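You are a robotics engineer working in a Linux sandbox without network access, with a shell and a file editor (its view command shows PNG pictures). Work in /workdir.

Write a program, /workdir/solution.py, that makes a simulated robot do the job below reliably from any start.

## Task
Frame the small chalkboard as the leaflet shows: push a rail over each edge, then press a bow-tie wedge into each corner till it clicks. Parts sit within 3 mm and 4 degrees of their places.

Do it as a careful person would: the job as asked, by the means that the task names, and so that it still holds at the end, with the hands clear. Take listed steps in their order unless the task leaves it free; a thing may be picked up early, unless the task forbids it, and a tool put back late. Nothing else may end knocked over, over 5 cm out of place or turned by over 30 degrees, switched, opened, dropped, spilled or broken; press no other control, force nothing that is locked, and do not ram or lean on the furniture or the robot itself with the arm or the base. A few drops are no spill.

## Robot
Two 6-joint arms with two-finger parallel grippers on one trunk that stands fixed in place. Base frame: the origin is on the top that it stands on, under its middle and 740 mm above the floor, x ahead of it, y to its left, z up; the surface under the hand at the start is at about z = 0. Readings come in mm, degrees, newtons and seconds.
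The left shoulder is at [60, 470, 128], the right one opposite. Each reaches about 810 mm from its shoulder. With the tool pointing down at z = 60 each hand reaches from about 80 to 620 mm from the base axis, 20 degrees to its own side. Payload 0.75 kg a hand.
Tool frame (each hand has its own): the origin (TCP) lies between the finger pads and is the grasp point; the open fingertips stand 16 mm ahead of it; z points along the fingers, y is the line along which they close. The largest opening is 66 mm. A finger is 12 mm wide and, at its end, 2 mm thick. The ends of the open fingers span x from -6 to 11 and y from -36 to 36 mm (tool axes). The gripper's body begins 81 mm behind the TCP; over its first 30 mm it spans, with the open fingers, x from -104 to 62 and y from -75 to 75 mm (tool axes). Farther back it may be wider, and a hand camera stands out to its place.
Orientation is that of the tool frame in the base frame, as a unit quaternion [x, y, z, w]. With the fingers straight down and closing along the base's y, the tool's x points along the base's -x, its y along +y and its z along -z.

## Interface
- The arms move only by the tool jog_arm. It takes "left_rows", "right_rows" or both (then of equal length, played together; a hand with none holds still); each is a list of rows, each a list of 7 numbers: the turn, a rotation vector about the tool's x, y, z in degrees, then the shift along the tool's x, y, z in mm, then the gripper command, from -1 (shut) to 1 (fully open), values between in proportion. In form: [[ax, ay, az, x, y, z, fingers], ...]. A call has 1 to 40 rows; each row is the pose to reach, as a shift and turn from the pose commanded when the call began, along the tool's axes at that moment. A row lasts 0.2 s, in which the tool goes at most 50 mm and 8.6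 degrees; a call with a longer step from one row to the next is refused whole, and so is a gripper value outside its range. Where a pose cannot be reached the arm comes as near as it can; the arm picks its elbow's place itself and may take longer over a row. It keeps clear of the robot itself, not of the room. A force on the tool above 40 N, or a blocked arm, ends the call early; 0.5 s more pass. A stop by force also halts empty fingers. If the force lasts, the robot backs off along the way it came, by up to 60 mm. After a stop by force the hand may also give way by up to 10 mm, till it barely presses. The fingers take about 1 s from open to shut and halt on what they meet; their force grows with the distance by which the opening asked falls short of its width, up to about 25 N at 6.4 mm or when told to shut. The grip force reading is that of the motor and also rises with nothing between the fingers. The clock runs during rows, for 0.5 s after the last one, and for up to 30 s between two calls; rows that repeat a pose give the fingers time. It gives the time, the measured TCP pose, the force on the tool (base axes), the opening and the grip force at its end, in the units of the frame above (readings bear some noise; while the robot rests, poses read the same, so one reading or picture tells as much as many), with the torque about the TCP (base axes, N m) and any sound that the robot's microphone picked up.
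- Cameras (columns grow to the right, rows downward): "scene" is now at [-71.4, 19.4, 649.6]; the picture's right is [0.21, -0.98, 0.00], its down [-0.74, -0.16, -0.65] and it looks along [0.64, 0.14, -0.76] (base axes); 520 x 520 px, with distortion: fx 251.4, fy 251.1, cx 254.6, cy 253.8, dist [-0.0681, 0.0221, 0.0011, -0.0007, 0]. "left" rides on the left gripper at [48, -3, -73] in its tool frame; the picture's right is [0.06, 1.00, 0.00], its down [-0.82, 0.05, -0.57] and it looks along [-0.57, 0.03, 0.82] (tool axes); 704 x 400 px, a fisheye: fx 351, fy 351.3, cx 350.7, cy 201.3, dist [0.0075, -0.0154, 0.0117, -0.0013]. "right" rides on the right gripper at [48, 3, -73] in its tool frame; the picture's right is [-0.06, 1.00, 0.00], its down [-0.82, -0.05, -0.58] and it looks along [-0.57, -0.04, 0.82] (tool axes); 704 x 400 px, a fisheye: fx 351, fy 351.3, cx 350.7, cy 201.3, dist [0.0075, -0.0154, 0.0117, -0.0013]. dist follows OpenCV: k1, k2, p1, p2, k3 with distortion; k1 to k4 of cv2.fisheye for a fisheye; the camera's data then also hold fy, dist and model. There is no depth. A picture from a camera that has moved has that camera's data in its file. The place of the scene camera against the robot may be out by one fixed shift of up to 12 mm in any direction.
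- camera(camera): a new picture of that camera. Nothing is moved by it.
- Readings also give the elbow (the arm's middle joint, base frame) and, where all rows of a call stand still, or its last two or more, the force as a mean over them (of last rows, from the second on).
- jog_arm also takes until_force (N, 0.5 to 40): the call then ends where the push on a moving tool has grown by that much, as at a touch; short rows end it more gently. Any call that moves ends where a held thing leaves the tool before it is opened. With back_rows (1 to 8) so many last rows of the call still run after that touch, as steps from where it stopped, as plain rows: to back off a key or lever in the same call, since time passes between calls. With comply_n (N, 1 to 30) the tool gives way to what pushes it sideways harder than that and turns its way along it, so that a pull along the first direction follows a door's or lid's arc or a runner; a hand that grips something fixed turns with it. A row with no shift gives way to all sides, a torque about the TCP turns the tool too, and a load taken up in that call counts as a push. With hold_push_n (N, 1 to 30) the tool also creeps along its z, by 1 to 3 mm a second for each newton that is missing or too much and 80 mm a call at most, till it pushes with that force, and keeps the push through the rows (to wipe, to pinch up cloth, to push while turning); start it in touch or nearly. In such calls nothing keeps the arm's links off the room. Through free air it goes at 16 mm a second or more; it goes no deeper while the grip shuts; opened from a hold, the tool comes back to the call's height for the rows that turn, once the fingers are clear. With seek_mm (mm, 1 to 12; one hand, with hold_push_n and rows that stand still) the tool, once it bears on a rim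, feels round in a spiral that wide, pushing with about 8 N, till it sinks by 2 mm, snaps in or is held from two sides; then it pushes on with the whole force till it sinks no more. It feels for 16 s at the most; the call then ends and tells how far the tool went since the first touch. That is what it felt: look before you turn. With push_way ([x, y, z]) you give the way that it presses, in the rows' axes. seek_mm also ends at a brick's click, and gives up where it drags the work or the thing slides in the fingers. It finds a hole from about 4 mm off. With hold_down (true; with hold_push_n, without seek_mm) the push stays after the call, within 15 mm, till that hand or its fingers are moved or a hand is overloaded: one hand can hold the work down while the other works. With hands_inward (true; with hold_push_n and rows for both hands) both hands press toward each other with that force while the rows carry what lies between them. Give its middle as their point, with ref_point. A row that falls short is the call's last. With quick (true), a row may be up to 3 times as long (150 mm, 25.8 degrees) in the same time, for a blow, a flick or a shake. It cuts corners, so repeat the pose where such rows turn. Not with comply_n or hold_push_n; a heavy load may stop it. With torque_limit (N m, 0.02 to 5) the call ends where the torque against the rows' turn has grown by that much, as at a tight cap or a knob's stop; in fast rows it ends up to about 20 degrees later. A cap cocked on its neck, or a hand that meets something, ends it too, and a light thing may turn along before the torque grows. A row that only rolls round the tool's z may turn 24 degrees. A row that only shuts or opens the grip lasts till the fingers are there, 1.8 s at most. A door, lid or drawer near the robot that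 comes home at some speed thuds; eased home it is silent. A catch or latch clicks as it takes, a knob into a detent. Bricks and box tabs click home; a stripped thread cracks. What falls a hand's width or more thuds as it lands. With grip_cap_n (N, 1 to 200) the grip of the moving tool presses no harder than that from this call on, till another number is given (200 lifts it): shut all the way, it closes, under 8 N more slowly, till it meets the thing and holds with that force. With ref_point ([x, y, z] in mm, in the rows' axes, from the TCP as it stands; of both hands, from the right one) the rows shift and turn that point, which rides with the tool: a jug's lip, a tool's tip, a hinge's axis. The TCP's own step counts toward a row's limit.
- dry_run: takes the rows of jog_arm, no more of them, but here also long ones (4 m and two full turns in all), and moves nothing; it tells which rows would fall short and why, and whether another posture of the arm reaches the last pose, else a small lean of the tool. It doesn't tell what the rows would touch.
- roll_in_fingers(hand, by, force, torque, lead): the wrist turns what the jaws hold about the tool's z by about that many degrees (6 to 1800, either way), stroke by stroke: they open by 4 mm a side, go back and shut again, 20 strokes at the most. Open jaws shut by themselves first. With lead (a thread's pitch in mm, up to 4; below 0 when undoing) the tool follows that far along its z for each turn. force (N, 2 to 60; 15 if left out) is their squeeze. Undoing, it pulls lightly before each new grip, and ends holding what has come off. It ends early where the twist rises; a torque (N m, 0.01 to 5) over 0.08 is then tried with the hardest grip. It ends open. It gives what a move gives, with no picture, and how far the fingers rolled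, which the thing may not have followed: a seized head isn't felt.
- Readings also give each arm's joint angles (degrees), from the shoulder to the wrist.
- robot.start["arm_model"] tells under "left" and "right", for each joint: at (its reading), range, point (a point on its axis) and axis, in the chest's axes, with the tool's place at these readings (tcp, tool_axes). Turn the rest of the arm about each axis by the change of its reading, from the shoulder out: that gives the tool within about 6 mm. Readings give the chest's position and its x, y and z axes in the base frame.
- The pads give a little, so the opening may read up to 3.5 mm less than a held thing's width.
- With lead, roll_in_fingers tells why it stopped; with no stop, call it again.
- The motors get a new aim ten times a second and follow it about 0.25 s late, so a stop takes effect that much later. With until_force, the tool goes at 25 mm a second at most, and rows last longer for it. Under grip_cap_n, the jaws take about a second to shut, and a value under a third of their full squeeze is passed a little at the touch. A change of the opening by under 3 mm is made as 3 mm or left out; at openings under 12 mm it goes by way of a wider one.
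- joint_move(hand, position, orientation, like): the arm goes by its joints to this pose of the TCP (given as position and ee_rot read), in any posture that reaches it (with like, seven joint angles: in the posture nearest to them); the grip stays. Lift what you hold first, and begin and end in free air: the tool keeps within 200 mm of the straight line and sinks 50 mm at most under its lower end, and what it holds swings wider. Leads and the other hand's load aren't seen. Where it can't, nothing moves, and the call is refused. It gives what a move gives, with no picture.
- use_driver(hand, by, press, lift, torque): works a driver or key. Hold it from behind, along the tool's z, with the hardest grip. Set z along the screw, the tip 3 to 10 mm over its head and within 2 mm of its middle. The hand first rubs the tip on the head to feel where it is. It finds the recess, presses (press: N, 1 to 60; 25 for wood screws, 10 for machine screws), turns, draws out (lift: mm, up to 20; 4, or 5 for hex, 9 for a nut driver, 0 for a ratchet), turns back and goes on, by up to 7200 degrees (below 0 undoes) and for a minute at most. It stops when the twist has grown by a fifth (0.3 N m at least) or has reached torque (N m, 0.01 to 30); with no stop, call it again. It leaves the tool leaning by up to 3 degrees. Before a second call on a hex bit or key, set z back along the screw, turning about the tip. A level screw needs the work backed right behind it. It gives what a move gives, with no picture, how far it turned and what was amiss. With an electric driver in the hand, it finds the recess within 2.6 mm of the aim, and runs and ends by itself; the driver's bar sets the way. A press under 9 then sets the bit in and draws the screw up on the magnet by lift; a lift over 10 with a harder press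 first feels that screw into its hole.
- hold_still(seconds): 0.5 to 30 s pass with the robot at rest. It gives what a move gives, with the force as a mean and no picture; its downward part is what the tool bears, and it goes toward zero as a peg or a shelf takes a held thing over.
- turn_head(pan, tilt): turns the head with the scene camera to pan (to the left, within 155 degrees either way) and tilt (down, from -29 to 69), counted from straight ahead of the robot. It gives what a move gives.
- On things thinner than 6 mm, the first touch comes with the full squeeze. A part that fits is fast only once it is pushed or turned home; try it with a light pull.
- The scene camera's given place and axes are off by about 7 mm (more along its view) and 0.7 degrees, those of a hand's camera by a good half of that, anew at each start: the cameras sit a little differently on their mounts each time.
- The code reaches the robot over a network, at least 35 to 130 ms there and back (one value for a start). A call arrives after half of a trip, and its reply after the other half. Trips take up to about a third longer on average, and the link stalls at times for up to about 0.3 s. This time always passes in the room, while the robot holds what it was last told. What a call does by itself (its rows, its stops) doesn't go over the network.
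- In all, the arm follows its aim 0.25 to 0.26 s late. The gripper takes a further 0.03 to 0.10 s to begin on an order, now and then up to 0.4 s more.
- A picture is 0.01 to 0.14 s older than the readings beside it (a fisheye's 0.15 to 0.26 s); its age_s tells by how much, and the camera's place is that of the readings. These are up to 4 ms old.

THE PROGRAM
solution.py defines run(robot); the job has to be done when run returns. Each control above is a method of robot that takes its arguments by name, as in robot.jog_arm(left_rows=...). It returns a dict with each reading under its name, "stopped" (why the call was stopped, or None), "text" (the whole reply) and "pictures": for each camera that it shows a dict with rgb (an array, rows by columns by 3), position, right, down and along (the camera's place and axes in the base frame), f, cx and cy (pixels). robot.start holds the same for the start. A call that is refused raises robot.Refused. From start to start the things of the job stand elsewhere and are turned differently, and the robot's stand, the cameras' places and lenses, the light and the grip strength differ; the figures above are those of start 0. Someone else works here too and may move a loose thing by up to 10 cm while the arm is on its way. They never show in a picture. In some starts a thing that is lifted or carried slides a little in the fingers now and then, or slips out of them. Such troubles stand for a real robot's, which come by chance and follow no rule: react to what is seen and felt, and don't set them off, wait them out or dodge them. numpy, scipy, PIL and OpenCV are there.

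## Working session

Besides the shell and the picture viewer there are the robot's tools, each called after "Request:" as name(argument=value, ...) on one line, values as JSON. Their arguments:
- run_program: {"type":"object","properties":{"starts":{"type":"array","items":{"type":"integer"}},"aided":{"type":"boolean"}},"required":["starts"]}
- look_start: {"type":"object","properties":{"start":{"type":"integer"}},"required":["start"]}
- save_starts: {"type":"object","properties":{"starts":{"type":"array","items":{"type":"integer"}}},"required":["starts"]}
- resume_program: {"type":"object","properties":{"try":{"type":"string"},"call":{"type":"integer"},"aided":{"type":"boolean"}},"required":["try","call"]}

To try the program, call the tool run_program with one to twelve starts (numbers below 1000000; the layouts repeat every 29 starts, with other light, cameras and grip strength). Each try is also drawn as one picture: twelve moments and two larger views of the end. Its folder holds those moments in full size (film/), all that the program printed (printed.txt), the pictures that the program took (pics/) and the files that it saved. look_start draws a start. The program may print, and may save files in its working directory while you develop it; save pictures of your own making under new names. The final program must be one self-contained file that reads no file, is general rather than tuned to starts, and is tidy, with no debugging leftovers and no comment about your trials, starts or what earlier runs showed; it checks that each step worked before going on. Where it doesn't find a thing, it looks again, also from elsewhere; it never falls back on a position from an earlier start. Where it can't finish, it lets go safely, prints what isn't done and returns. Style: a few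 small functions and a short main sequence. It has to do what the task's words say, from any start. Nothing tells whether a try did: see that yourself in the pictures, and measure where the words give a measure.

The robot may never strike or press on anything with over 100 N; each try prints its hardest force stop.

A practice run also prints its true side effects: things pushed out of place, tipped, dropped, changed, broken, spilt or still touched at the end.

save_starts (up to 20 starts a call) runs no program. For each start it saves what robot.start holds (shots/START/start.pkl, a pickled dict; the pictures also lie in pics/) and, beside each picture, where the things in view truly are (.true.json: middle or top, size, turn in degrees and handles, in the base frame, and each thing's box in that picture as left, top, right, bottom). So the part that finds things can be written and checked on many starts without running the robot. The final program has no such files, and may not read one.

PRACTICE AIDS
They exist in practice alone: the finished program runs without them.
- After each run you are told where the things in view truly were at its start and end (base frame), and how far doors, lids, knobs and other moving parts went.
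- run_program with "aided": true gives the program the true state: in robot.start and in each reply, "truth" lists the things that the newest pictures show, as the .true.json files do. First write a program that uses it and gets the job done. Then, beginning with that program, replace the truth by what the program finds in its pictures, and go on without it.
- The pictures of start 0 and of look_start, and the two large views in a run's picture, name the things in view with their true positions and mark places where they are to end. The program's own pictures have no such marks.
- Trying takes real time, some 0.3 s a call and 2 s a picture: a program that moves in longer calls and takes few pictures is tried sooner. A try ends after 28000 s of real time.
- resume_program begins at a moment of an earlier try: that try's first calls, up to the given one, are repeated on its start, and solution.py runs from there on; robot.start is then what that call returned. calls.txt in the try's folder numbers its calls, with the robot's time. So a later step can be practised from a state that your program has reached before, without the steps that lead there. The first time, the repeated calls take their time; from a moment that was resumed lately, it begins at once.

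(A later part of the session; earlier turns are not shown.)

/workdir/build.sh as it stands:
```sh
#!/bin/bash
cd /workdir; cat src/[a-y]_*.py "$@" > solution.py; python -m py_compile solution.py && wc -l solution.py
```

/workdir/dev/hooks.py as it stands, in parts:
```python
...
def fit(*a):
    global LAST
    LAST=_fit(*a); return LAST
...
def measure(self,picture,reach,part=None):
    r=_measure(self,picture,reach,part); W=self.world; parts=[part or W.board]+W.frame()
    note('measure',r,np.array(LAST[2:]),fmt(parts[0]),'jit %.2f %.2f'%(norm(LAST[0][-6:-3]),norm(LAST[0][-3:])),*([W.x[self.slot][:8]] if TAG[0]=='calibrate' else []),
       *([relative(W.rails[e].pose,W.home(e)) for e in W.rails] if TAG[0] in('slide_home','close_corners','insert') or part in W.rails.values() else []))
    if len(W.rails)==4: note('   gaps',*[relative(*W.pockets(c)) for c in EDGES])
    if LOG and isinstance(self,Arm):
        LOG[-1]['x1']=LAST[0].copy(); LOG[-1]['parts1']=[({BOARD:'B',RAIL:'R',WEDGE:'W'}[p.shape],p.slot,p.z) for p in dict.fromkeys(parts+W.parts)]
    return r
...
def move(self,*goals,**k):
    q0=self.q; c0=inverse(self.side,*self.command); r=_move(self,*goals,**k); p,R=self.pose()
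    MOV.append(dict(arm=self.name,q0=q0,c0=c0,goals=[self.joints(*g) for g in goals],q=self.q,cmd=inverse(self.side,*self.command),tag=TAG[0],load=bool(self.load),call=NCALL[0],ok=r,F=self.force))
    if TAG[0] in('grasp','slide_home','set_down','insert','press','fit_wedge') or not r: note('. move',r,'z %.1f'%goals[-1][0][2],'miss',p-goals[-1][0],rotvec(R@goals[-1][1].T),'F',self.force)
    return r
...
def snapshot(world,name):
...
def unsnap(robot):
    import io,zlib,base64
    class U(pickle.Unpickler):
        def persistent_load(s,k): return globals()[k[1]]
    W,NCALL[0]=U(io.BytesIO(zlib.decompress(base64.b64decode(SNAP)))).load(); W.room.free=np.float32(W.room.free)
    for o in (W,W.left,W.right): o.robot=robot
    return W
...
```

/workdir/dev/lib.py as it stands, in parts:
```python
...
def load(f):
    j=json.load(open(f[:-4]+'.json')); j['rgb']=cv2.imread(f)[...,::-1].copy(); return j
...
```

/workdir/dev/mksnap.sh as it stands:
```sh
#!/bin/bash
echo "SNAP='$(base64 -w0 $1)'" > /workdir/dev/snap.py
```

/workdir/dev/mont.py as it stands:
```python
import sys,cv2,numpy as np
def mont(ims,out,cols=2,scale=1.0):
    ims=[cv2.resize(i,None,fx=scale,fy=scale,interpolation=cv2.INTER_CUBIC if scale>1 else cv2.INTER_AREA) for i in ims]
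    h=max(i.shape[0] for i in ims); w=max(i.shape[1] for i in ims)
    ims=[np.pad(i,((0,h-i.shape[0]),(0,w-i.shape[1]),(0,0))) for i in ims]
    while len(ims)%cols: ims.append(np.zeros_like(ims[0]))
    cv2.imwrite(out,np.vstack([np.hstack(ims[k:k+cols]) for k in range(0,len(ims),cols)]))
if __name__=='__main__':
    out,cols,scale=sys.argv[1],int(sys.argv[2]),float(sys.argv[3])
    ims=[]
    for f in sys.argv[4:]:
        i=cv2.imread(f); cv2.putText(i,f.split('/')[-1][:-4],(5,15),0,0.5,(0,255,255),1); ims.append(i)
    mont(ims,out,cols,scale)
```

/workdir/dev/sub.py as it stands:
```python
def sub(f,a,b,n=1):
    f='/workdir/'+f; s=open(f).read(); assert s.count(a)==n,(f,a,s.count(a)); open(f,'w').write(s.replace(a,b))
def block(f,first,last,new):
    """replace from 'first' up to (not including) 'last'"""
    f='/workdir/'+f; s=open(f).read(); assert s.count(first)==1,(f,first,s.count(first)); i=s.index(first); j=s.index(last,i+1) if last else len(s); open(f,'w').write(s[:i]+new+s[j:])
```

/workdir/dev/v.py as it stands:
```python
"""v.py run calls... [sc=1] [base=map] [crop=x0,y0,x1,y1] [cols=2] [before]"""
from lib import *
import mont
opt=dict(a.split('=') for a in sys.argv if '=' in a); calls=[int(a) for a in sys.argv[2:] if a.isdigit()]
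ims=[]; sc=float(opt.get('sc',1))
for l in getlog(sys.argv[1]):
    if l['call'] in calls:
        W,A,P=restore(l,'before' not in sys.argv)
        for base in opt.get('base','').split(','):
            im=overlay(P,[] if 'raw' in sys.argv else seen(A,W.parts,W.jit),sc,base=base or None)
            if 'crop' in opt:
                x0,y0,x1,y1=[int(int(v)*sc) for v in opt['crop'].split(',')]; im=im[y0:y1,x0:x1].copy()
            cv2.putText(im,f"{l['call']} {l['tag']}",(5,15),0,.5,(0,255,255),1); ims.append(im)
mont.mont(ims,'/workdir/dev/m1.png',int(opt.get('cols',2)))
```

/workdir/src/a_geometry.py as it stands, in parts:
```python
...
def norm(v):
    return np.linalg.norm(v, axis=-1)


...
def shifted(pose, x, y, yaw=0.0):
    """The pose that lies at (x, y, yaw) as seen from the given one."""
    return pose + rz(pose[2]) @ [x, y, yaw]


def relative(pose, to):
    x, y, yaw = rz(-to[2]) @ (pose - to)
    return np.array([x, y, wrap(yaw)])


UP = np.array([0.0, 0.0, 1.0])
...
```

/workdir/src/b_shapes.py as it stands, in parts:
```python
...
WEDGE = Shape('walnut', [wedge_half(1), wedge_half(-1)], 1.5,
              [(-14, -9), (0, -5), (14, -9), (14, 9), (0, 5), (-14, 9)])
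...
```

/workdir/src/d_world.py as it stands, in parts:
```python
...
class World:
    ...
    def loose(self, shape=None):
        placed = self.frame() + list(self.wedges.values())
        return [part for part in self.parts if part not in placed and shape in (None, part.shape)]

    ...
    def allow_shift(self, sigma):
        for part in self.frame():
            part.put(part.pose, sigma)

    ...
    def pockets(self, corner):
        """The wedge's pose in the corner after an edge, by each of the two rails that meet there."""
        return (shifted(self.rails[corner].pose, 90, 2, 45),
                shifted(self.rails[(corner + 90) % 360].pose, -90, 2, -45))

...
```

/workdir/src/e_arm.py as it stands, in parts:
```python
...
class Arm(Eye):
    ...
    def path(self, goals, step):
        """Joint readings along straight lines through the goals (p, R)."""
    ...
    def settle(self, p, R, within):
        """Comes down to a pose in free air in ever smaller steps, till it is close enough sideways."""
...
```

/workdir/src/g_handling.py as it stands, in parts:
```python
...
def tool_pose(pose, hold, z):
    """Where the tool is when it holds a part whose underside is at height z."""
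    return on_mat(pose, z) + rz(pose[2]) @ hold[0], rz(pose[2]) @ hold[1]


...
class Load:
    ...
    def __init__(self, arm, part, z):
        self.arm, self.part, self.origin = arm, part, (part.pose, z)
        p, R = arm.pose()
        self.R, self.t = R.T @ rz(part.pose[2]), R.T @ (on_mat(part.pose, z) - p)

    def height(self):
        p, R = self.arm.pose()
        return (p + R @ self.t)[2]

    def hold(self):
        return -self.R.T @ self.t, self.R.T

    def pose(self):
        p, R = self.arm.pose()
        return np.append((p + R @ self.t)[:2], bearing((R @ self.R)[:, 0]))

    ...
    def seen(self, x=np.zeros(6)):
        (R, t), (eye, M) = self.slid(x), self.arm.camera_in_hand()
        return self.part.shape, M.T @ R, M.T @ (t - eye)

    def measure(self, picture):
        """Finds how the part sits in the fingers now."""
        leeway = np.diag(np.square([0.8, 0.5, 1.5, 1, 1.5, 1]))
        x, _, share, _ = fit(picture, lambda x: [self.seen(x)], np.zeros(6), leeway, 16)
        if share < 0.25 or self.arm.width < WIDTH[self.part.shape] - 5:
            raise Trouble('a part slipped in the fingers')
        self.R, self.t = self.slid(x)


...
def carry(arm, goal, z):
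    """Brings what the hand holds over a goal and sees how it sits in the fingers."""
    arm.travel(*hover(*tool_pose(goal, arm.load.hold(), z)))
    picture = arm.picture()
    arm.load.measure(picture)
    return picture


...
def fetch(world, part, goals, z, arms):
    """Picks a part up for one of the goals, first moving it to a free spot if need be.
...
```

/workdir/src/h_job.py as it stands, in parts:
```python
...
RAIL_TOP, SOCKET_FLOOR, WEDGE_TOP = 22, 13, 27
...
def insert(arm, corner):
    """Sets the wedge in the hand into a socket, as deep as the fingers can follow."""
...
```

Request:
resume_program(try="014_start0", call=569)

```text
start 0: the program ran to its end; ended at 980 s after 132 calls; force stops 0; side effects: cs wedge2 is still touched; picture: runs/020_start0/film.png
truly, at the start (base frame, mm): grooved frame rail middle [298.0, 423.0, 11.0], turned 96.0 degrees; grooved frame rail middle [296.0, -28.0, 11.0], turned 172.0 degrees; grooved frame rail middle [292.0, -134.0, 11.0], turned 3.0 degrees; grooved frame rail middle [245.0, 272.0, 11.0], turned -3.0 degrees; bow-tie wedge middle [491.0, 461.0, 7.0], turned 8.0 degrees; bow-tie wedge middle [444.0, 324.0, 7.0], turned 124.0 degrees; bow-tie wedge middle [229.0, -227.0, 7.0], turned -60.0 degrees; bow-tie wedge middle [399.0, -242.0, 7.0], turned -50.0 degrees; small lettered chalkboard middle [360.0, 125.0, 8.0], turned -90.0 degrees; frame leaflet middle [605.0, 202.0, 133.0], turned -93.0 degrees; pumpkin rib middle [300.0, -349.0, 67.0], turned 90.0 degrees; pumpkin rib middle [365.0, -349.0, 67.0], turned 90.0 degrees; pumpkin rib middle [430.0, -349.0, 67.0], turned 90.0 degrees; lantern roof middle [285.0, 672.0, 34.0], turned -88.0 degrees
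truly, at the end (base frame, mm): grooved frame rail middle [352.0, 223.0, 11.0], turned -179.0 degrees; grooved frame rail middle [358.0, 35.0, 11.0], turned 0.0 degrees; grooved frame rail middle [263.0, 127.0, 11.0], turned -89.0 degrees; grooved frame rail middle [448.0, 130.0, 11.0], turned 91.0 degrees; bow-tie wedge middle [491.0, 461.0, 7.0], turned 8.0 degrees; bow-tie wedge middle [444.0, 221.0, 39.0], turned 91.0 degrees; bow-tie wedge middle [229.0, -227.0, 7.0], turned -60.0 degrees; bow-tie wedge middle [399.0, -242.0, 7.0], turned -50.0 degrees; small lettered chalkboard middle [355.0, 128.0, 8.0], turned -89.0 degrees; frame leaflet middle [605.0, 202.0, 133.0], turned -93.0 degrees; pumpkin rib middle [300.0, -349.0, 67.0], turned 90.0 degrees; pumpkin rib middle [365.0, -349.0, 67.0], turned 90.0 degrees; pumpkin rib middle [430.0, -349.0, 67.0], turned 90.0 degrees; slotted oak stand middle [365.0, -535.0, 64.0], turned -90.0 degrees; pumpkin leaflet middle [619.0, -535.0, 133.0], turned -90.0 degrees
p.float64(3.2)) gap [-0.53 -0.18 -0.21]
(0, 1) (array([0.25, 0.89, 0.23]), np.float64(23.890467937922427)) (array([0.28, 0.73]), np.float64(22.5), np.float64(4.9)) (array([-1.39,  0.74]), np.float64(21.3), np.float64(11.6)) (array([-2.23,  0.14]), np.float64(20.8), np.float64(10.4)) gap [ 0.53  0.31 -0.06]
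(0, -1) (array([-1.61, -0.16,  0.02]), np.float64(23.530119297825166)) (array([-1.14, -0.44]), np.float64(21.4), np.float64(7.4)) (array([-1.11, -0.31]), np.float64(21.0), np.float64(7.6)) (array([-1.14,  0.11]), np.float64(19.6), np.float64(10.6)) gap [-0.63  0.35 -0.41]
(1, 0) (array([ 1.47,  0.01, -0.13]), np.float64(24.150456145123176)) (array([1.36, 0.74]), np.float64(20.3), np.float64(4.5)) (array([0.57, 0.39]), np.float64(18.2), np.float64(9.9)) (array([0.31, 0.26]), np.float64(18.0), np.float64(8.9)) gap [-0.62 -0.13 -0.46]
(-1, 0) (array([-3.14, -0.34,  0.09]), np.float64(23.90439289105773)) (array([-2.1 , -1.24]), np.float64(21.1), np.float64(12.4)) (array([-2.29, -1.39]), np.float64(20.9), np.float64(12.5)) (array([-2.56, -1.81]), np.float64(20.3), np.float64(15.7)) gap [-0.18 -0.05 -0.87]
(0, 2) (array([-0.26,  1.89,  0.06]), np.float64(25.77165410337765)) (array([1.08, 0.85]), np.float64(19.0), np.float64(4.4)) (array([0.82, 0.78]), np.float64(18.7), np.float64(9.2)) (array([0.16, 1.02]), np.float64(17.8), np.float64(8.6)) gap [-0.17 -0.27 -1.06]
(0, -2) (array([-0.13, -1.99, -0.15]), np.float64(25.740383338710533)) (array([-0.14, -1.03]), np.float64(21.0), np.float64(3.4)) (array([-0.54, -1.15]), np.float64(20.8), np.float64(11.7)) (array([-1.47, -1.09]), np.float64(20.0), np.float64(14.5)) gap [ 0.61 -0.58 -0.51]
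(2, 0) (array([1.79, 0.25, 0.08]), np.float64(24.375530658785337)) (array([1.78, 0.11]), np.float64(20.5), np.float64(3.9)) (array([1.64, 0.11]), np.float64(20.4), np.float64(5.8)) (array([1.5 , 0.11]), np.float64(20.4), np.float64(8.9)) gap [-0.44 -0.85 -0.7 ]
(-2, 0) (array([-1.63, -0.42,  0.38]), np.float64(22.67271702380151)) (array([-2.27,  0.31]), np.float64(21.1), np.float64(3.9)) (array([-2.44,  0.02]), np.float64(20.6), np.float64(12.1)) (array([-3.17,  0.23]), np.float64(20.3), np.float64(16.3)) gap [-1.27 -0.04 -0.81]
(0, 0) (array([ 0.44, -0.03, -0.12]), np.float64(22.257406845690294)) (array([-0.36,  0.17]), np.float64(20.5), np.float64(8.0)) (array([-0.57,  0.24]), np.float64(20.4), np.float64(12.8)) (array([-0.92,  0.38]), np.float64(20.0), np.float64(14.6)) gap [-3.53 -0.86 -1.39]
cpu 3.559794987 calls 701 pics 13
```

```bash
cd /workdir; head -1 runs/020_start0/printed.txt | sed 's/np.float64//g'; grep -v "^... *measure" runs/020_start0/trace.txt | cut -c1-170 | head -110
```

```text
(0, 0) (array([ 0.04, -0.12,  0.01]), (26.692564718619565)) (array([ 0.12, -0.1 ]), (20.6), (3.9)) (array([0.06, 0.04]), (16.7), (2.5)) (array([0.22, 0.04]), (16.2), (3.2)) gap [-0.53 -0.18 -0.21]
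569  fetch  W[447. 323. 168.] ([451.48 220.18 135.99] [451.48 220.18 315.99]) 16 (left)
569    easiest <28> W[447. 323. 168.] 16
571     -> (left [ 0.   4.  23.9]y90l0s0 [451.48 220.18 135.99]) 0.0s
573    look left W[447. 323. 168.]
574         gaps [-0.19  0.23  0.11] [-0.29  0.08  0.02] [-0.7  -0.23 -0.24] [0.39 0.36 0.11]
574     -> True 0.2s
574    grasp left W[447.   326.58 169.93] [ 0.   4.  23.9]y90l0s0
575      . move True z 54.9 miss [0.41 0.58 0.69] [-0.08  0.17  0.25] F [ 0.5 -2.1  2.2]
576      . move True z 50.9 miss [0.31 1.39 0.55] [ 0.02 -0.08  0.31] F [ 0.7 -0.5  3. ]
577      . move True z 47.9 miss [ 0.01  0.63 -1.07] [0.22 0.23 0.  ] F [0.2 0.4 1.6]
578      . move True z 46.4 miss [-0.75 -0.03 -1.04] [ 0.06  0.07 -0.13] F [ 1.2 -0.9  2.2]
579      . move True z 23.9 miss [-0.5  -1.18  1.61] [-0.23 -0.2  -0.15] F [ 2.  -0.7  2.2]
582    load [1. 1.] [ 0.49 -0.66  0.37 -0.14 -0.91 -0.09] w 27.0
582  carry left [451.67 220.09 135.91] 22
584    load [0.88 0.88] [ 0.39 -0.08  1.5  -0.12 -0.9  -0.12] w 27.0
584     gaps [-0.03  0.25  0.16] [-0.37  0.12 -0.02] [-0.53 -0.18 -0.21] [0.26 0.43 0.07]
585  . move True z 59.9 miss [ 0.85  0.27 -0.23] [-0.05 -0.2  -0.07] F [-0.7  0.3  1.9]
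586  . move True z 55.9 miss [ 0.78 -0.08  0.77] [-0.04 -0.2  -0.04] F [ 1.8 -0.3  2.6]
587  . move True z 52.9 miss [ 1.02 -0.53  0.68] [-0.13 -0.25 -0.  ] F [ 0.9 -1.7  2.1]
588  . move True z 51.4 miss [0.01 0.14 1.19] [-0.07 -0.11  0.01] F [0.8 0.3 1.7]
589  . move True z 45.9 miss [0.03 0.1  0.58] [0.11 0.09 0.06] F [ 0.8 -1.   3.9]
590  . move True z 42.9 miss [-0.04 -0.04 -0.32] [ 0.12  0.08 -0.01] F [ 2.3 -0.7  2.5]
591  . move True z 40.9 miss [-0.14  0.06  1.18] [0.13 0.08 0.11] F [ 0.6 -1.4  3.2]
593  . move True z 57.1 miss [-1.18  1.07 -3.45] [0.42 0.39 0.12] F [-1.6  0.1 -3.2]
593  carry left [451.04 219.41 135.9 ] 22
595    load [0.88 0.84] [-0.14 -0.02  0.19 -0.08 -0.74  0.11] w 27.0
595     gaps [-0.44  0.31  0.13] [-0.68 -1.25 -0.34] [ 0.53  0.31 -0.06] [0.68 0.15 0.27]
596  . move True z 60.0 miss [ 0.01 -0.73  1.66] [-0.06 -0.05 -0.05] F [-0.5 -0.5  2.5]
597  . move True z 56.0 miss [-0.17 -0.58  1.56] [-0.04 -0.06 -0.01] F [ 1.1 -0.3  2.2]
598  . move True z 53.0 miss [-0.66 -0.23 -0.15] [ 0.09 -0.02 -0.06] F [ 1.6 -0.7  2.6]
599  . move True z 51.5 miss [-0.63 -0.05  0.2 ] [-0.02  0.18  0.05] F [ 0.7 -1.   3.2]
600  . move True z 50.0 miss [-0.09  0.31 -0.1 ] [-0.16 -0.03  0.23] F [-1.6 -0.1  1.4]
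601  . move True z 46.0 miss [-0.03  0.34  2.45] [ 0.1  -0.03 -0.02] F [-4.   2.4  4.9]
602  . move True z 43.0 miss [ 0.95 -0.66  4.26] [-0.2  -0.45 -0.36] F [ 0.1 -0.2 11.6]
603  . move True z 41.0 miss [ 1.87 -0.79  5.74] [-0.31 -0.75  0.12] F [-1.   1.  10.4]
604  . move True z 61.8 miss [-0.11 -0.72 -2.21] [0.1  0.24 0.11] F [ 0.3  0.2 -3.7]
604  carry left [451.2  222.02 136.29] 22
606    load [0.6  0.56] [-0.4  -0.02 -0.12  0.18 -0.71 -0.14] w 27.0
606     gaps [-0.21 -0.09  0.33] [-0.16 -1.16 -0.42] [-0.63  0.35 -0.41] [1.43 0.06 0.49]
607  . move True z 59.9 miss [ 1.85 -0.34  1.43] [ 0.07 -0.21  0.14] F [ 1.  -0.8  2.3]
608  . move True z 55.9 miss [ 0.31 -1.01  1.28] [-0.17 -0.21 -0.21] F [ 0.4 -1.4  2.1]
609  . move True z 52.9 miss [ 0.01 -0.33  0.01] [0.   0.23 0.08] F [ 1.4 -0.5  2. ]
610  . move True z 51.4 miss [ 0.04 -0.59  0.41] [-0.15  0.03  0.1 ] F [ 0.9 -1.7  2.1]
611  . move True z 49.9 miss [1.01 1.1  0.75] [ 0.01 -0.29  0.01] F [ 1.2 -0.2  1.3]
612  . move True z 49.4 miss [-0.79  1.   -0.19] [0.02 0.22 0.28] F [1.8 0.  1.5]
613  . move True z 49.9 miss [-0.03  1.16 -0.27] [ 0.27 -0.03  0.02] F [-5.3  4.1  0.1]
614  . move True z 49.4 miss [ 0.53 -1.52  0.06] [-0.44 -0.13  0.02] F [-5.4  3.   0.5]
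615  . move True z 45.9 miss [ 0.27 -1.14  1.36] [-0.07 -0.34 -0.21] F [ 2.3 -2.4  7.4]
616  . move True z 42.9 miss [ 0.17 -1.24  3.96] [-0.07 -0.34  0.05] F [-1.9  0.3  7.6]
617  . move True z 40.9 miss [-0.19 -1.49  4.57] [-0.21 -0.54 -0.08] F [-1.1 -0.6 10.6]
618  . move True z 60.4 miss [ 0.07  0.94 -3.49] [0.2  0.53 0.12] F [-0.1 -0.1 -4.8]
618  carry left [449.48 221.97 136.3 ] 22
620    load [0.98 0.94] [ 0.17  0.06 -0.69  0.22  0.36 -0.4 ] w 27.0
620     gaps [-0.33 -0.04  0.29] [-0.21 -1.19 -0.24] [-0.62 -0.13 -0.46] [1.35 0.2  0.42]
621  . move True z 59.2 miss [-0.    0.08  2.03] [-0.08 -0.23 -0.1 ] F [ 1.7 -0.2  2.8]
622  . move True z 55.2 miss [-0.16  0.03  1.05] [-0.12 -0.14 -0.05] F [ 1.  -0.9  1.9]
623  . move True z 52.2 miss [ 0.17 -0.21  0.85] [-0.1  -0.14 -0.02] F [ 1.6 -1.2  3.3]
624  . move True z 50.7 miss [-0.33  0.3  -1.35] [ 0.06  0.05 -0.13] F [-2.6  1.9  0.8]
625  . move True z 45.2 miss [-0.59 -0.31  0.3 ] [0.03 0.4  0.04] F [-0.7 -0.1  4.5]
626  . move True z 42.2 miss [ 0.07 -0.51  1.2 ] [-0.17  0.04  0.08] F [ 1.1 -1.9  9.9]
627  . move True z 40.2 miss [ 0.28 -0.57  2.99] [-0.22 -0.11  0.08] F [-0.2 -0.6  8.9]
628  . move True z 58.2 miss [ 0.66  1.07 -2.12] [ 0.2   0.28 -0.04] F [-0.3 -0.2 -3.4]
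628  carry left [451.08 220.6  136.22] 22
630    load [0.92 0.91] [ 0.09  0.09 -0.95 -0.29  0.66  0.42] w 27.0
630     gaps [-1.1  -0.28  0.  ] [-0.46 -2.55  0.07] [-0.18 -0.05 -0.87] [0.92 0.31 0.8 ]
631  . move True z 58.3 miss [ 0.41 -1.13  1.49] [-0.17 -0.17  0.14] F [ 0.5 -0.7  1.9]
632  . move True z 54.3 miss [-0.48 -0.83  0.91] [-0.04  0.12 -0.18] F [ 0.5 -0.7  3. ]
633  . move True z 51.3 miss [-0.74  0.23 -0.48] [-0.13  0.05 -0.12] F [ 1.4 -0.3  1.3]
634  . move True z 49.8 miss [0.71 0.7  1.34] [ 0.12 -0.19  0.23] F [-4.3  2.6 -0.1]
635  . move True z 48.3 miss [-0.29 -0.7   0.53] [-0.27 -0.15 -0.1 ] F [ 1.  -1.5  1.3]
636  . move True z 47.8 miss [-0.87  0.59 -0.63] [0.14 0.06 0.27] F [ 0.7 -1.2  1.8]
637  . move True z 48.3 miss [-1.28  1.11 -1.39] [ 0.19  0.45 -0.25] F [-4.6  4.1 -1.2]
638  . move True z 47.8 miss [ 1.81 -1.19  0.42] [-0.13  0.06  0.09] F [-2.6  2.6  1. ]
639  . move True z 44.3 miss [1.49 0.13 1.04] [-0.01 -0.41  0.19] F [ 3.5 -3.3 12.4]
640  . move True z 41.3 miss [1.71 0.14 3.86] [-0.11 -0.47  0.19] F [ 2.2 -1.1 12.5]
641  . move True z 39.3 miss [2.12 0.28 5.25] [-0.16 -0.62  0.2 ] F [ 1.3 -0.1 15.7]
642  . move True z 59.6 miss [-1.31 -0.06 -5.27] [ 0.16  0.64 -0.01] F [-0.8  0.3 -4.3]
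642  carry left [448.91 220.78 136.25] 22
644    load [0.9  0.81] [-0.22 -0.07 -0.99 -0.66  0.08  0.85] w 27.0
644     gaps [-0.7  -0.62  0.22] [-0.2  -3.09  0.04] [-0.17 -0.27 -1.06] [1.1  0.3  0.79]
645  . move True z 57.3 miss [-0.98 -1.64  0.56] [-0.16 -0.09 -0.14] F [ 1.2 -0.9  1.4]
646  . move True z 53.3 miss [-0.34 -1.2   0.49] [-0.2  0.   0. ] F [ 1.  -1.1  2.7]
647  . move True z 50.3 miss [-0.02 -0.63  0.58] [-0.24 -0.16  0.04] F [ 0.8 -1.3  3.3]
648  . move True z 48.8 miss [ 0.19 -0.01  0.28] [-0.24 -0.17  0.06] F [ 1.4 -1.   3.2]
649  . move True z 43.3 miss [ 0.04  1.45 -0.99] [0.3  0.07 0.01] F [-1.7  2.5  4.4]
650  . move True z 40.3 miss [0.26 1.37 1.72] [0.2  0.01 0.02] F [0.2 1.2 9.2]
651  . move True z 38.3 miss [0.47 0.73 2.79] [ 0.21 -0.24  0.03] F [0.9 0.8 8.6]
652  . move True z 56.1 miss [-1.14  0.14 -4.  ] [0.31 0.6  0.12] F [-0.7  1.6 -4.1]
652  carry left [451.6  223.94 136.17] 22
654    load [0.96 0.94] [ 0.16  0.02 -0.34 -0.21 -0.22  0.  ] w 27.0
654     gaps [-1.05 -0.46  0.2 ] [-0.36 -3.66 -0.27] [ 0.61 -0.58 -0.51] [ 1.62 -0.4   0.57]
655  . move True z 57.0 miss [1.86 0.69 1.5 ] [ 0.07 -0.22 -0.11] F [ 1.6 -2.   2.2]
656  . move True z 53.0 miss [-0.79 -0.03 -0.23] [-0.05  0.08  0.22] F [1.2 0.6 1.8]
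657  . move True z 50.0 miss [ 0.63  0.   -0.28] [ 0.01 -0.28 -0.16] F [0.5 0.4 2. ]
658  . move True z 48.5 miss [ 0.03 -0.11  0.23] [ 0.07 -0.13 -0.15] F [0.2 0.4 1.8]
659  . move True z 43.0 miss [-0.61 -0.77  0.96] [-0.07 -0.09 -0.1 ] F [ 0.8 -1.3  3.4]
660  . move True z 40.0 miss [-0.3  -0.93  3.75] [-0.12 -0.24 -0.09] F [-0.4 -1.6 11.7]
661  . move True z 38.0 miss [ 0.27 -1.5   5.  ] [-0.42 -0.4  -0.08] F [ 0.8 -2.  14.5]
662  . move True z 58.0 miss [-0.76  1.92 -2.7 ] [0.3  0.59 0.11] F [-0.4  0.1 -3.7]
662  carry left [447.45 224.02 136.36] 22
664    load [0.9  0.88] [-0.08  0.01 -0.63  0.24  0.51 -0.51] w 27.0
664     gaps [-0.85 -0.78  0.38] [-0.52 -3.12 -0.27] [-0.44 -0.85 -0.7 ] [ 1.44 -0.28  0.58]
665  . move True z 56.4 miss [ 0.   -2.3   1.05] [-0.1  -0.26  0.07] F [ 0.9 -0.6  2.5]
666  . move True z 52.4 miss [-0.64 -0.28 -0.39] [-0.29 -0.13  0.14] F [ 1.5 -0.5  2.5]
667  . move True z 49.4 miss [0.55 0.26 0.38] [-0.09 -0.05 -0.46] F [-5.3  3.4 -1.1]
668  . move True z 47.9 miss [ 2.   -1.67  2.57] [-0.29 -0.39  0.04] F [-4.1  2.3  0.3]
669  . move True z 46.4 miss [-0.03 -0.31  0.38] [-0.07 -0.04  0.08] F [ 1.5 -0.9  2.1]
670  . move True z 42.4 miss [ 0.03 -0.14  0.51] [-0.26 -0.16  0.13] F [ 1.4 -0.8  3.9]
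671  . move True z 39.4 miss [ 0.13 -0.24  3.41] [-0.26 -0.16  0.13] F [-4.9  3.3  5.8]
672  . move True z 37.4 miss [ 0.23 -0.34  5.41] [-0.26 -0.16  0.13] F [-3.1  2.   8.9]
```

```bash
cd /workdir; sed -n '325,420p' runs/014_start0/trace.txt | cut -c1-200
```

```text
330    slide_home  0
330      easiest <14> R[366.25  36.35  -0.02] 0 7.50
332       -> (left [ 4.   0.  22.9]y0l0s0 [365.22  36.32   0.46]) 0.0s
333      . move True z 72.9 miss [0.17 1.16 0.54] [-0.14 -0.05  0.24] F [-6.   8.2 -2. ]
334      look left R[366.25  36.35  -0.02]
335        measure True [0.98 0.93] R[365.54  35.59  -0.1 ] jit 0.28 0.03 [-0.81 -0.74 -0.03] [ 0.3  -0.72 -0.56] [-0.86  0.52  0.36] [ 0.9  -0.05  0.22]
335       -> True 0.2s
335      grasp left R[365.54  35.59  -0.1 ] [ 4.   0.  22.9]y0l0s0 7.50
336        . move True z 44.9 miss [-0.8   1.18 -2.47] [0.43 0.29 0.15] F [-0.3  0.3  2.3]
337        . move True z 44.9 miss [ 1.05 -3.24  4.24] [-0.58 -0.44 -0.23] F [ 0.9 -0.8 -1.4]
338        . move True z 44.9 miss [ 0.46  1.43 -2.26] [-0.13 -0.09  0.08] F [ 1.  -0.8  2.3]
339        . move True z 44.9 miss [-0.59  1.68 -0.86] [0.2  0.16 0.16] F [-4.4  8.3 -1. ]
340        . move True z 44.9 miss [-1.08  0.59 -0.58] [0.22 0.06 0.15] F [-4.4  8.  -0.5]
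341        . move True z 30.4 miss [ 1.48 -0.1  -1.45] [ 0.1   0.12 -0.17] F [ 1.5 -0.9  2.5]
342        . move True z 30.4 miss [ 0.88  0.04 -3.39] [ 0.12 -0.11 -0.13] F [ 5.  -7.4 -0.5]
343        . move True z 30.4 miss [-0.86  0.2  -0.29] [ 0.13 -0.09  0.19] F [ 5.1 -6.9 -1.8]
345      measure True [0.88 0.95] R[365.21  35.85   0.01] jit 0.08 0.02 [-0.81 -0.78 -0.03] [-0.05 -0.47 -0.45] [-0.85  0.6   0.34] [ 0.93 -0.06  0.22]
346      . move True z 30.8 miss [-0.37  0.08 -0.09] [ 0.11  0.12 -0.22] F [ 4.9 -6.9  0.5]
347      measure True [0.91 0.95] R[364.79  36.47   0.2 ] jit 0.08 0.03 [-0.82 -0.81 -0.03] [-0.47  0.15 -0.25] [-0.82  0.66  0.31] [ 0.95 -0.07  0.21]
348      . move True z 30.8 miss [ 1.07 -1.35  3.1 ] [-0.22 -0.11  0.05] F [-1.6  2.1 -1.8]
349      measure True [0.36 0.48] R[368.2   34.65   0.64] jit 0.50 0.15 [-0.83 -0.75 -0.03] [ 2.9  -1.67  0.18] [-0.81  0.55  0.35] [ 0.91 -0.08  0.22]
350      . move True z 30.8 miss [ 0.36  0.12 -0.09] [0.24 0.12 0.23] F [ 6.1 -8.4 -2.9]
351      measure True [0.91 0.95] R[363.62  36.77   0.62] jit 0.15 0.03 [-0.83 -0.72 -0.03] [-1.68  0.51  0.16] [-0.82  0.49  0.38] [ 0.88 -0.07  0.22]
352      . move True z 30.8 miss [-0.64 -1.55 -0.56] [ 0.01 -0.11  0.13] F [-5.   8.6 -0.7]
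353      measure True [0.88 0.91] R[364.01  34.84   0.61] jit 0.18 0.07 [-0.8  -0.69 -0.03] [-1.3  -1.42  0.15] [-0.89  0.43  0.4 ] [ 0.85 -0.05  0.22]
354      . move True z 30.8 miss [-1.77  1.43 -0.07] [0.21 0.23 0.15] F [ 6.1 -9.2 -4. ]
356      . move True z 82.1 miss [ 0.17 -0.14  2.6 ] [-0.06 -0.02 -0.02] F [-0.4  1.1 -3.2]
356      look left R[363.41  37.8    0.61]
357        measure True [0.99 0.96] R[363.31  37.57   0.64] jit 0.15 0.05 [-0.81 -0.68 -0.03] [-1.99  1.32  0.17] [-1.07  0.12  0.61] [ 0.92 -0.26  0.19]
357       -> True 0.2s
357      !! slide_home Trouble('a rail did not go over its edge')
357    !! close_corners Trouble('a rail did not go over its edge')
357  let_go right
357  let_go left
358  close_corners 
361    measure True [0.95 0.  ] B[364.52 128.3    0.46] jit 0.14 0.05 [-0.51 -1.06 -0.08] [-1.77  1.47  0.15] [-0.9  -0.32  0.66] [ 0.81 -0.88  0.22]
364    measure True [0.88 0.  ] B[364.54 128.31   0.46] jit 0.09 0.08 [-0.69 -1.38 -0.18] [-1.48  1.66  0.13] [-0.77 -0.44  0.77] [ 0.8  -0.91  0.29]
364    slide_home  90
364      easiest <14> R[456.98 128.28  91.23] 0 7.50
366       -> (left [ 4.   0.  22.9]y0l0s0 [455.79 129.69  90.71]) 0.0s
367      . move True z 72.9 miss [-0.42 -0.48  0.82] [-0.15 -0.   -0.26] F [-6.5  5.6 -0.3]
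368      look left R[456.98 128.28  91.23]
369        measure True [0.99 1.  ] R[457.21 128.14  91.24] jit 0.10 0.07 [-0.79 -0.52 -0.45] [-0.96  1.32 -0.13] [-1.59 -1.46  0.54] [-0.5  -0.6   0.04]
369       -> True 0.2s
369      grasp left R[457.21 128.14  91.24] [ 4.   0.  22.9]y0l0s0 7.50
370        . move True z 44.9 miss [-0.81 -0.38 -0.62] [-0.09  0.25  0.13] F [ 1.7 -1.3  2.9]
371        . move True z 30.4 miss [-0.79 -0.14  0.08] [-0.28 -0.04  0.06] F [ 1.2 -1.1  2. ]
373      measure True [0.98 1.  ] R[456.2  128.28  91.42] jit 0.19 0.03 [-0.78 -0.56 -0.45] [-0.96  1.32 -0.13] [-1.44 -0.45  0.72] [-0.54 -0.58  0.02]
374      . move True z 29.6 miss [ 0.17 -0.45  1.  ] [ 0.07 -0.09  0.31] F [ 7.3 -7.3 -4.8]
375      measure True [0.99 1.  ] R[455.94 129.95  90.97] jit 0.32 0.05 [-0.81 -0.59 -0.45] [-1.01  1.35 -0.13] [ 0.24 -0.19  0.26] [-0.48 -0.61  0.04]
376      . move True z 29.6 miss [-0.24  0.43 -0.34] [ 0.07  0.08 -0.05] F [-5.9  6.   4. ]
377      measure True [1. 1.] R[455.55 129.19  90.7 ] jit 0.11 0.03 [-0.83 -0.62 -0.45] [-1.03  1.36 -0.12] [-0.5   0.21 -0.01] [-0.43 -0.65  0.05]
378      . move True z 29.7 miss [-0.   -0.51  1.39] [-0.09 -0.09 -0.34] F [ 7.4 -7.5 -4.1]
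379      measure True [0.99 1.  ] R[455.69 129.8   90.33] jit 0.45 0.09 [-0.85 -0.63 -0.44] [-1.05  1.4  -0.11] [ 0.11  0.09 -0.38] [-0.39 -0.69  0.07]
380      . move True z 29.6 miss [-0.16  0.51 -0.45] [ 0.08  0.09 -0.2 ] F [ 0.3 -2.1  9.3]
381      measure True [0.98 0.97] R[455.62 129.4   90.55] jit 0.10 0.04 [-0.88 -0.65 -0.44] [-1.06  1.43 -0.11] [-0.29  0.16 -0.16] [-0.37 -0.74  0.08]
382      . move True z 29.7 miss [-0.37  0.38  0.48] [0.08 0.09 0.24] F [ 6.8 -6.  -4.2]
384      . move True z 83.9 miss [ 1.84 -1.17  4.56] [-0.31 -0.65 -0.24] F [-0.1  0.4 -4. ]
384      look left R[455.38 130.12  90.95]
385        measure True [0.98 0.98] R[455.5  129.99  90.93] jit 0.13 0.07 [-0.91 -0.6  -0.4 ] [-1.06  1.47 -0.11] [0.3  0.26 0.22] [-0.22 -1.19  0.31]
385       -> True 0.2s
389    measure True [1.06 0.  ] B[363.78 128.56   0.71] jit 0.11 0.06 [-0.93 -0.94 -0.26] [-0.82  1.43  0.02] [0.43 0.31 0.27] [-0.2 -1.7  0.3]
389    slide_home  180
389      easiest <14> R[ 362.82  222.26 -178.99] 0 7.50
392       -> (left [-4.   0.  22.9]y180l0s0 [362.14 221.46 180.79]) 0.0s
393      . move True z 72.9 miss [ 1.4  -1.18 -0.78] [-0.1  -0.11  0.08] F [ 1.6 -1.1  2.5]
394      look left R[ 362.82  222.26 -178.99]
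395        measure True [0.99 0.97] R[ 362.6   222.41 -179.01] jit 0.21 0.08 [-0.19 -0.66 -0.33] [-0.66  0.71 -0.03] [-0.32  0.01  0.18] [-0.48 -0.97  0.19]
395       -> True 0.2s
395      grasp left R[ 362.6   222.41 -179.01] [-4.   0.  22.9]y180l0s0 7.50
396        . move True z 44.9 miss [ 0.17 -1.07  0.46] [ 0.02  0.02 -0.07] F [ 1.1 -0.9  2. ]
397        . move True z 30.4 miss [ 0.67 -0.41  0.74] [ 0.09 -0.04 -0.03] F [ 0.6 -1.   2.1]
398        . move True z 30.4 miss [ 0.5   1.1  -0.14] [-0.02 -0.07 -0.01] F [ 5.1 -2.8 -1.1]
399        . move True z 30.4 miss [1.12 0.29 0.78] [-0.14 -0.07 -0.02] F [-3.8  2.9  0.1]
400        . move True z 30.4 miss [-0.43 -0.22  0.44] [ 0.1  -0.04 -0.02] F [1.8 0.8 0.9]
402      measure True [0.96 0.93] R[ 362.29  222.33 -179.06] jit 0.23 0.05 [-0.2  -0.7  -0.32] [-0.68  0.73 -0.01] [-0.24  0.07  0.21] [-0.18 -0.9   0.14]
403      . move True z 30.7 miss [ 0.34  0.72 -0.22] [0.11 0.01 0.14] F [-4.8  4.4  0.5]
404      measure True [0.97 0.93] R[ 362.33  222.17 -179.08] jit 0.15 0.03 [-0.2  -0.73 -0.32] [-0.69  0.75 -0.01] [-0.21  0.1   0.22] [-0.23 -0.75  0.12]
405      . move True z 30.7 miss [ 0.42  0.37 -0.22] [-0.    0.    0.12] F [-4.6  4.9  0.4]
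406      measure True [0.99 0.98] R[ 362.48  221.77 -179.08] jit 0.14 0.03 [-0.2  -0.74 -0.32] [-0.7   0.76 -0.  ] [-0.18  0.13  0.23] [-0.37 -0.35  0.12]
407      . move True z 30.7 miss [-0.06 -0.34 -0.14] [0.12 0.02 0.23] F [-4.6  4.6 -0.1]
408      measure True [0.97 0.95] R[ 361.97  221.12 -178.99] jit 0.09 0.01 [-0.2  -0.75 -0.32] [-0.7   0.77  0.  ] [-0.17  0.14  0.23] [0.15 0.29 0.21]
409      . move True z 30.7 miss [ 0.26 -0.1   0.07] [-0.01  0.11  0.2 ] F [-4.5  3.1 -0.3]
410      measure True [0.97 0.93] R[ 362.44  221.32 -178.98] jit 0.05 0.02 [-0.2  -0.76 -0.32] [-0.71  0.77  0.  ] [-0.17  0.16  0.23] [-0.32  0.09  0.22]
411      . move True z 30.7 miss [ 0.48  0.23 -0.38] [-0.23 -0.03  0.12] F [ 3.6 -3.3 11.9]
413      . move True z 79.9 miss [ 0.47 -0.23  0.29] [ 0.   -0.15 -0.43] F [-0.2 -0.1 -4.2]
413      look left R[ 362.61  221.51 -179.08]
414        measure True [0.98 0.97] R[ 362.62  221.48 -178.99] jit 0.14 0.08 [-0.21 -0.75 -0.32] [-0.67  1.25  0.05] [-0.31 -0.02  0.1 ] [-0.51 -0.06  0.21]
414       -> True 0.2s
417    measure True [0.96 0.  ] B[363.36 129.44   0.8 ] jit 0.15 0.03 [-0.26 -0.69 -0.41] [-0.66  0.8   0.06] [ 0.12 -0.17 -0.  ] [-0.62 -0.48  0.23]
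420    measure True [0.9 0. ] B[363.36 129.44   0.81] jit 0.05 0.04 [-0.35 -0.81 -0.4 ] [-0.65  0.77  0.13] [ 0.15 -0.26  0.03] [-0.89 -0.42  0.3 ]
420    slide_home  180
420      easiest <14> R[ 362.95  221.87 -178.89] 0 7.50
423       -> (left [-4.   0.  22.9]y180l0s0 [362.03 221.68 180.82]) 0.0s
424      . move True z 72.9 miss [-1.41  1.68 -1.25] [0.13 0.14 0.35] F [-0.1 -1.5  3. ]
425      look left R[ 362.95  221.87 -178.89]
```

```bash
cd /workdir; python - <<'EOF'
import sys; sys.path.insert(0,'dev')
from sub import *
block('src/g_handling.py','    def measure(self, picture):','        if share < 0.25','''    def measure(self, picture):
        """Finds how the part sits in the fingers now. Once gripped, it can only slide downward."""
        down = self.arm.pose()[1][2]
        leeway = block_diag(self.play**2 * np.eye(3) + np.outer(down, down) / self.play, np.eye(3))
        x, _, share, _ = fit(picture, lambda x: [self.seen(x)], np.zeros(6), leeway, 16)
        self.play = 0.2
''')
sub('src/g_handling.py',"self.arm, self.part, self.origin = arm, part, (part.pose, z)","self.arm, self.part, self.origin, self.play = arm, part, (part.pose, z), 0.8")
EOF
cat > dev/e10.py <<'EOF'
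def main(robot):
    world=unsnap(robot); corner=270
    socket=world.socket(corner); wedge=min(world.loose(WEDGE), key=lambda part: norm(part.pose[:2] - [330, 330]))
    arm, goal = fetch(world, wedge, [socket, socket + [0, 0, 180]], RAIL_TOP - 6, [world.left]); flip=goal[2]-socket[2]; load=arm.load
    TAG[0]='insert'
    for k in range(2):
        arm.measure(carry(arm, shifted(world.socket(corner),0,0,flip), RAIL_TOP), 6)
    world.flip=flip
    snapshot(world,'held')
EOF
dev/mksnap.sh runs/014_start0/rails.snap; ./build.sh dev/hooks.py dev/snap.py dev/e10.py
```

```text
1257 solution.py
```

Request:
resume_program(try="014_start0", call=324)

```text
start 0: the program ran to its end; ended at 499 s after 18 calls; force stops 0; side effects: cs wedge2 is still touched; cs wedge2 does not stay where it was left; picture: runs/021_start0/film.png
truly, at the start (base frame, mm): grooved frame rail middle [298.0, 423.0, 11.0], turned 96.0 degrees; grooved frame rail middle [296.0, -28.0, 11.0], turned 172.0 degrees; grooved frame rail middle [292.0, -134.0, 11.0], turned 3.0 degrees; grooved frame rail middle [245.0, 272.0, 11.0], turned -3.0 degrees; bow-tie wedge middle [491.0, 461.0, 7.0], turned 8.0 degrees; bow-tie wedge middle [444.0, 324.0, 7.0], turned 124.0 degrees; bow-tie wedge middle [229.0, -227.0, 7.0], turned -60.0 degrees; bow-tie wedge middle [399.0, -242.0, 7.0], turned -50.0 degrees; small lettered chalkboard middle [360.0, 125.0, 8.0], turned -90.0 degrees; frame leaflet middle [605.0, 202.0, 133.0], turned -93.0 degrees; pumpkin rib middle [300.0, -349.0, 67.0], turned 90.0 degrees; pumpkin rib middle [365.0, -349.0, 67.0], turned 90.0 degrees; pumpkin rib middle [430.0, -349.0, 67.0], turned 90.0 degrees; lantern roof middle [285.0, 672.0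, 34.0], turned -88.0 degrees
truly, at the end (base frame, mm): grooved frame rail middle [359.0, 219.0, 11.0], turned -180.0 degrees; grooved frame rail middle [360.0, 34.0, 11.0], turned -1.0 degrees; grooved frame rail middle [267.0, 127.0, 11.0], turned -90.0 degrees; grooved frame rail middle [451.0, 126.0, 11.0], turned 90.0 degrees; bow-tie wedge middle [491.0, 461.0, 7.0], turned 8.0 degrees; bow-tie wedge middle [270.0, 38.0, 78.0], turned -90.0 degrees; bow-tie wedge middle [229.0, -227.0, 7.0], turned -60.0 degrees; bow-tie wedge middle [399.0, -242.0, 7.0], turned -50.0 degrees; small lettered chalkboard middle [359.0, 126.0, 8.0], turned -90.0 degrees; pumpkin rib middle [300.0, -349.0, 67.0], turned 90.0 degrees; pumpkin rib middle [365.0, -349.0, 67.0], turned 90.0 degrees; pumpkin rib middle [430.0, -349.0, 67.0], turned 90.0 degrees; slotted oak stand middle [365.0, -535.0, 64.0], turned -90.0 degrees; frame leaflet middle [605.0, 202.0, 133.0], turned -93.0 degrees; pumpkin leaflet middle [619.0, -535.0, 133.0], turned -90.0 degrees
cpu 1.171118368 calls 342 pics 4
```

```bash
cd /workdir; cut -c1-200 runs/021_start0/trace.txt; tail -3 runs/021_start0/calls.txt; python dev/v.py 21 $(grep -a "load \[" runs/021_start0/trace.txt | tail -1 | awk '{print $1}') sc=2 cols=1
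```

```text
324  fetch  W[447. 323. 168.] ([275.1   39.   -44.75] [275.1   39.   135.25]) 16 (left)
324    easiest <28> W[447. 323. 168.] 16
326     -> (left [ 0.   4.  23.9]y90l0s0 [275.1   39.   -44.75]) 0.0s
328    look left W[447. 323. 168.]
329      measure True [0.96 0.86] W[446.93 326.52 170.02] jit 0.37 0.12
329         gaps [-0.51 -1.84  0.32] [ 2.16  0.38 -0.59] [-0.67  1.08  0.07] [0.98 0.79 0.2 ]
329     -> True 0.2s
329    grasp left W[446.93 326.52 170.02] [ 0.   4.  23.9]y90l0s0
330      . move True z 54.9 miss [0.83 1.47 1.68] [ 0.28 -0.31  0.12] F [ 0.2 -1.8  2.1]
331      . move True z 50.9 miss [ 1.24  1.58 -0.35] [-0.01 -0.32  0.18] F [ 1.1 -0.7  3.1]
332      . move True z 47.9 miss [-0.77 -0.65 -2.36] [-0.22  0.24 -0.26] F [ 1.7 -0.3  1.4]
333      . move True z 46.4 miss [-0.64 -0.04 -0.93] [ 0.11  0.24 -0.36] F [-2.4  0.3  1.1]
334      . move True z 23.9 miss [ 0.74 -0.2   2.19] [ 0.05  0.04 -0.23] F [ 2.  -0.7  2.2]
337    load [1.   0.97] [ 0.67 -0.45  0.2  -0.07 -0.48 -0.1 ] w 27.0
337  carry left [275.    38.87 -44.78] 22
340    load [0.84 0.82] [ 0.01 -0.01 -0.13 -0.08 -0.38  0.  ] w 27.0
340  measure True [0.87 0.  ] B[363.57 127.16   0.56] jit 0.17 0.07 [-1.07  0.51 -0.45] [0.52 1.39 0.3 ] [-0.36 -0.1   0.12] [-0.21 -0.75  0.06]
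340     gaps [-0.6  -0.4  -0.75] [1.73 1.42 0.18] [-0.64  1.07  0.06] [ 0.99 -0.43  0.51]
340  carry left [274.6   37.28 -44.52] 22
342    load [0.78 0.73] [-0.   -0.02 -0.06 -0.17 -0.33  0.02] w 27.0
342  measure True [0.86 0.  ] B[363.56 127.17   0.55] jit 0.13 0.06 [-1.01  0.62 -0.5 ] [0.59 1.36 0.29] [-0.37 -0.06  0.12] [-0.19 -0.74  0.05]
342     gaps [-0.59 -0.46 -0.78] [1.77 1.31 0.16] [-0.61  1.07  0.07] [ 1.09 -0.61  0.55]
342  SNAP held
340 496.8 s camera
341 498.4 s jog_arm
342 498.5 s camera
```

View /workdir/dev/m1.png

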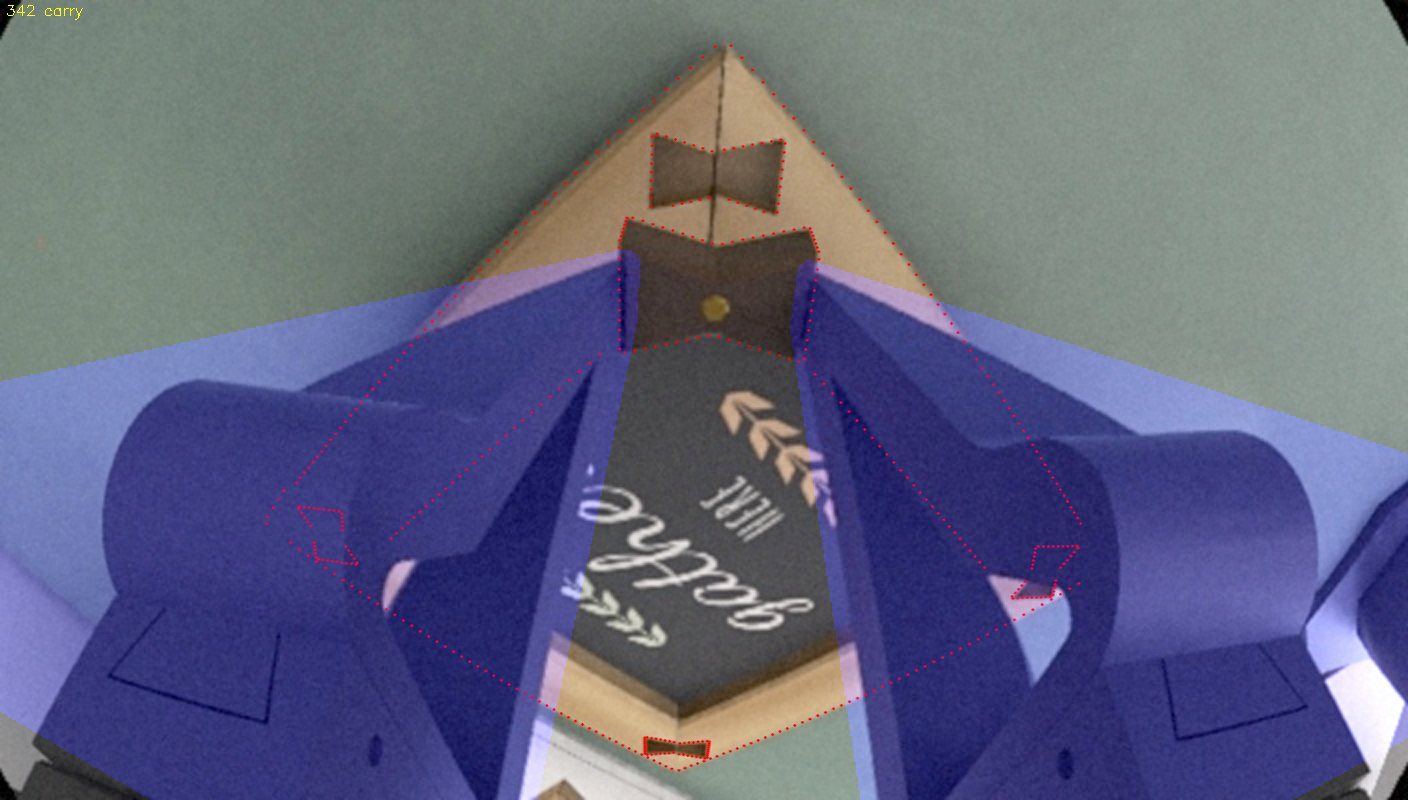

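```bash
cd /workdir; cat > dev/e10.py <<'EOF'
def main(robot):
    world=unsnap(robot); corner=270; arm=world.left; load=arm.load; flip=world.flip
    TAG[0]='insert'
    for k,off in enumerate([(0,1.3),(0,-1.3),(1.5,0),(-1.2,1),(0,2),(0,-2),(1,-1),(0,0)]):
        goal=lambda x=0,y=0: shifted(world.socket(corner),off[0]+x,off[1]+y,flip)
        old=world.socket(corner); world.allow_shift(1)
        arm.measure(carry(arm, shifted(old,0,0,flip), RAIL_TOP), 6)
        print('    moved',relative(world.socket(corner),old),'gap',relative(*world.pockets(corner)),'hold',load.hold()[0])
        arm.settle(*tool_pose(goal(), load.hold(), RAIL_TOP + 2), within=0.5)
        st=lambda: '%s h%.1f F%.0f'%(relative(load.pose(),world.socket(corner))[:2],load.height(),arm.force[2])
        out=[st()]
        arm.move(tool_pose(goal(), load.hold(), 19), step=1, quick=False); out.append(st())
        for z in (18.5,17.5,16.5):
            arm.move(*[tool_pose(goal(x,y), load.hold(), z) for x,y in((.7,1.3),(-.7,1.3),(-.7,-1.3),(.7,-1.3),(0,0))], step=1, quick=False); out.append(st())
        print(off,*out,sep=' | ')
        p,R=arm.pose(); arm.move((p+15*UP,R),step=3,quick=False); 
        if arm.width<20: print('lost'); break
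EOF
dev/mksnap.sh runs/021_start0/held.snap; ./build.sh dev/hooks.py dev/snap.py dev/e10.py
```

```text
1265 solution.py
```

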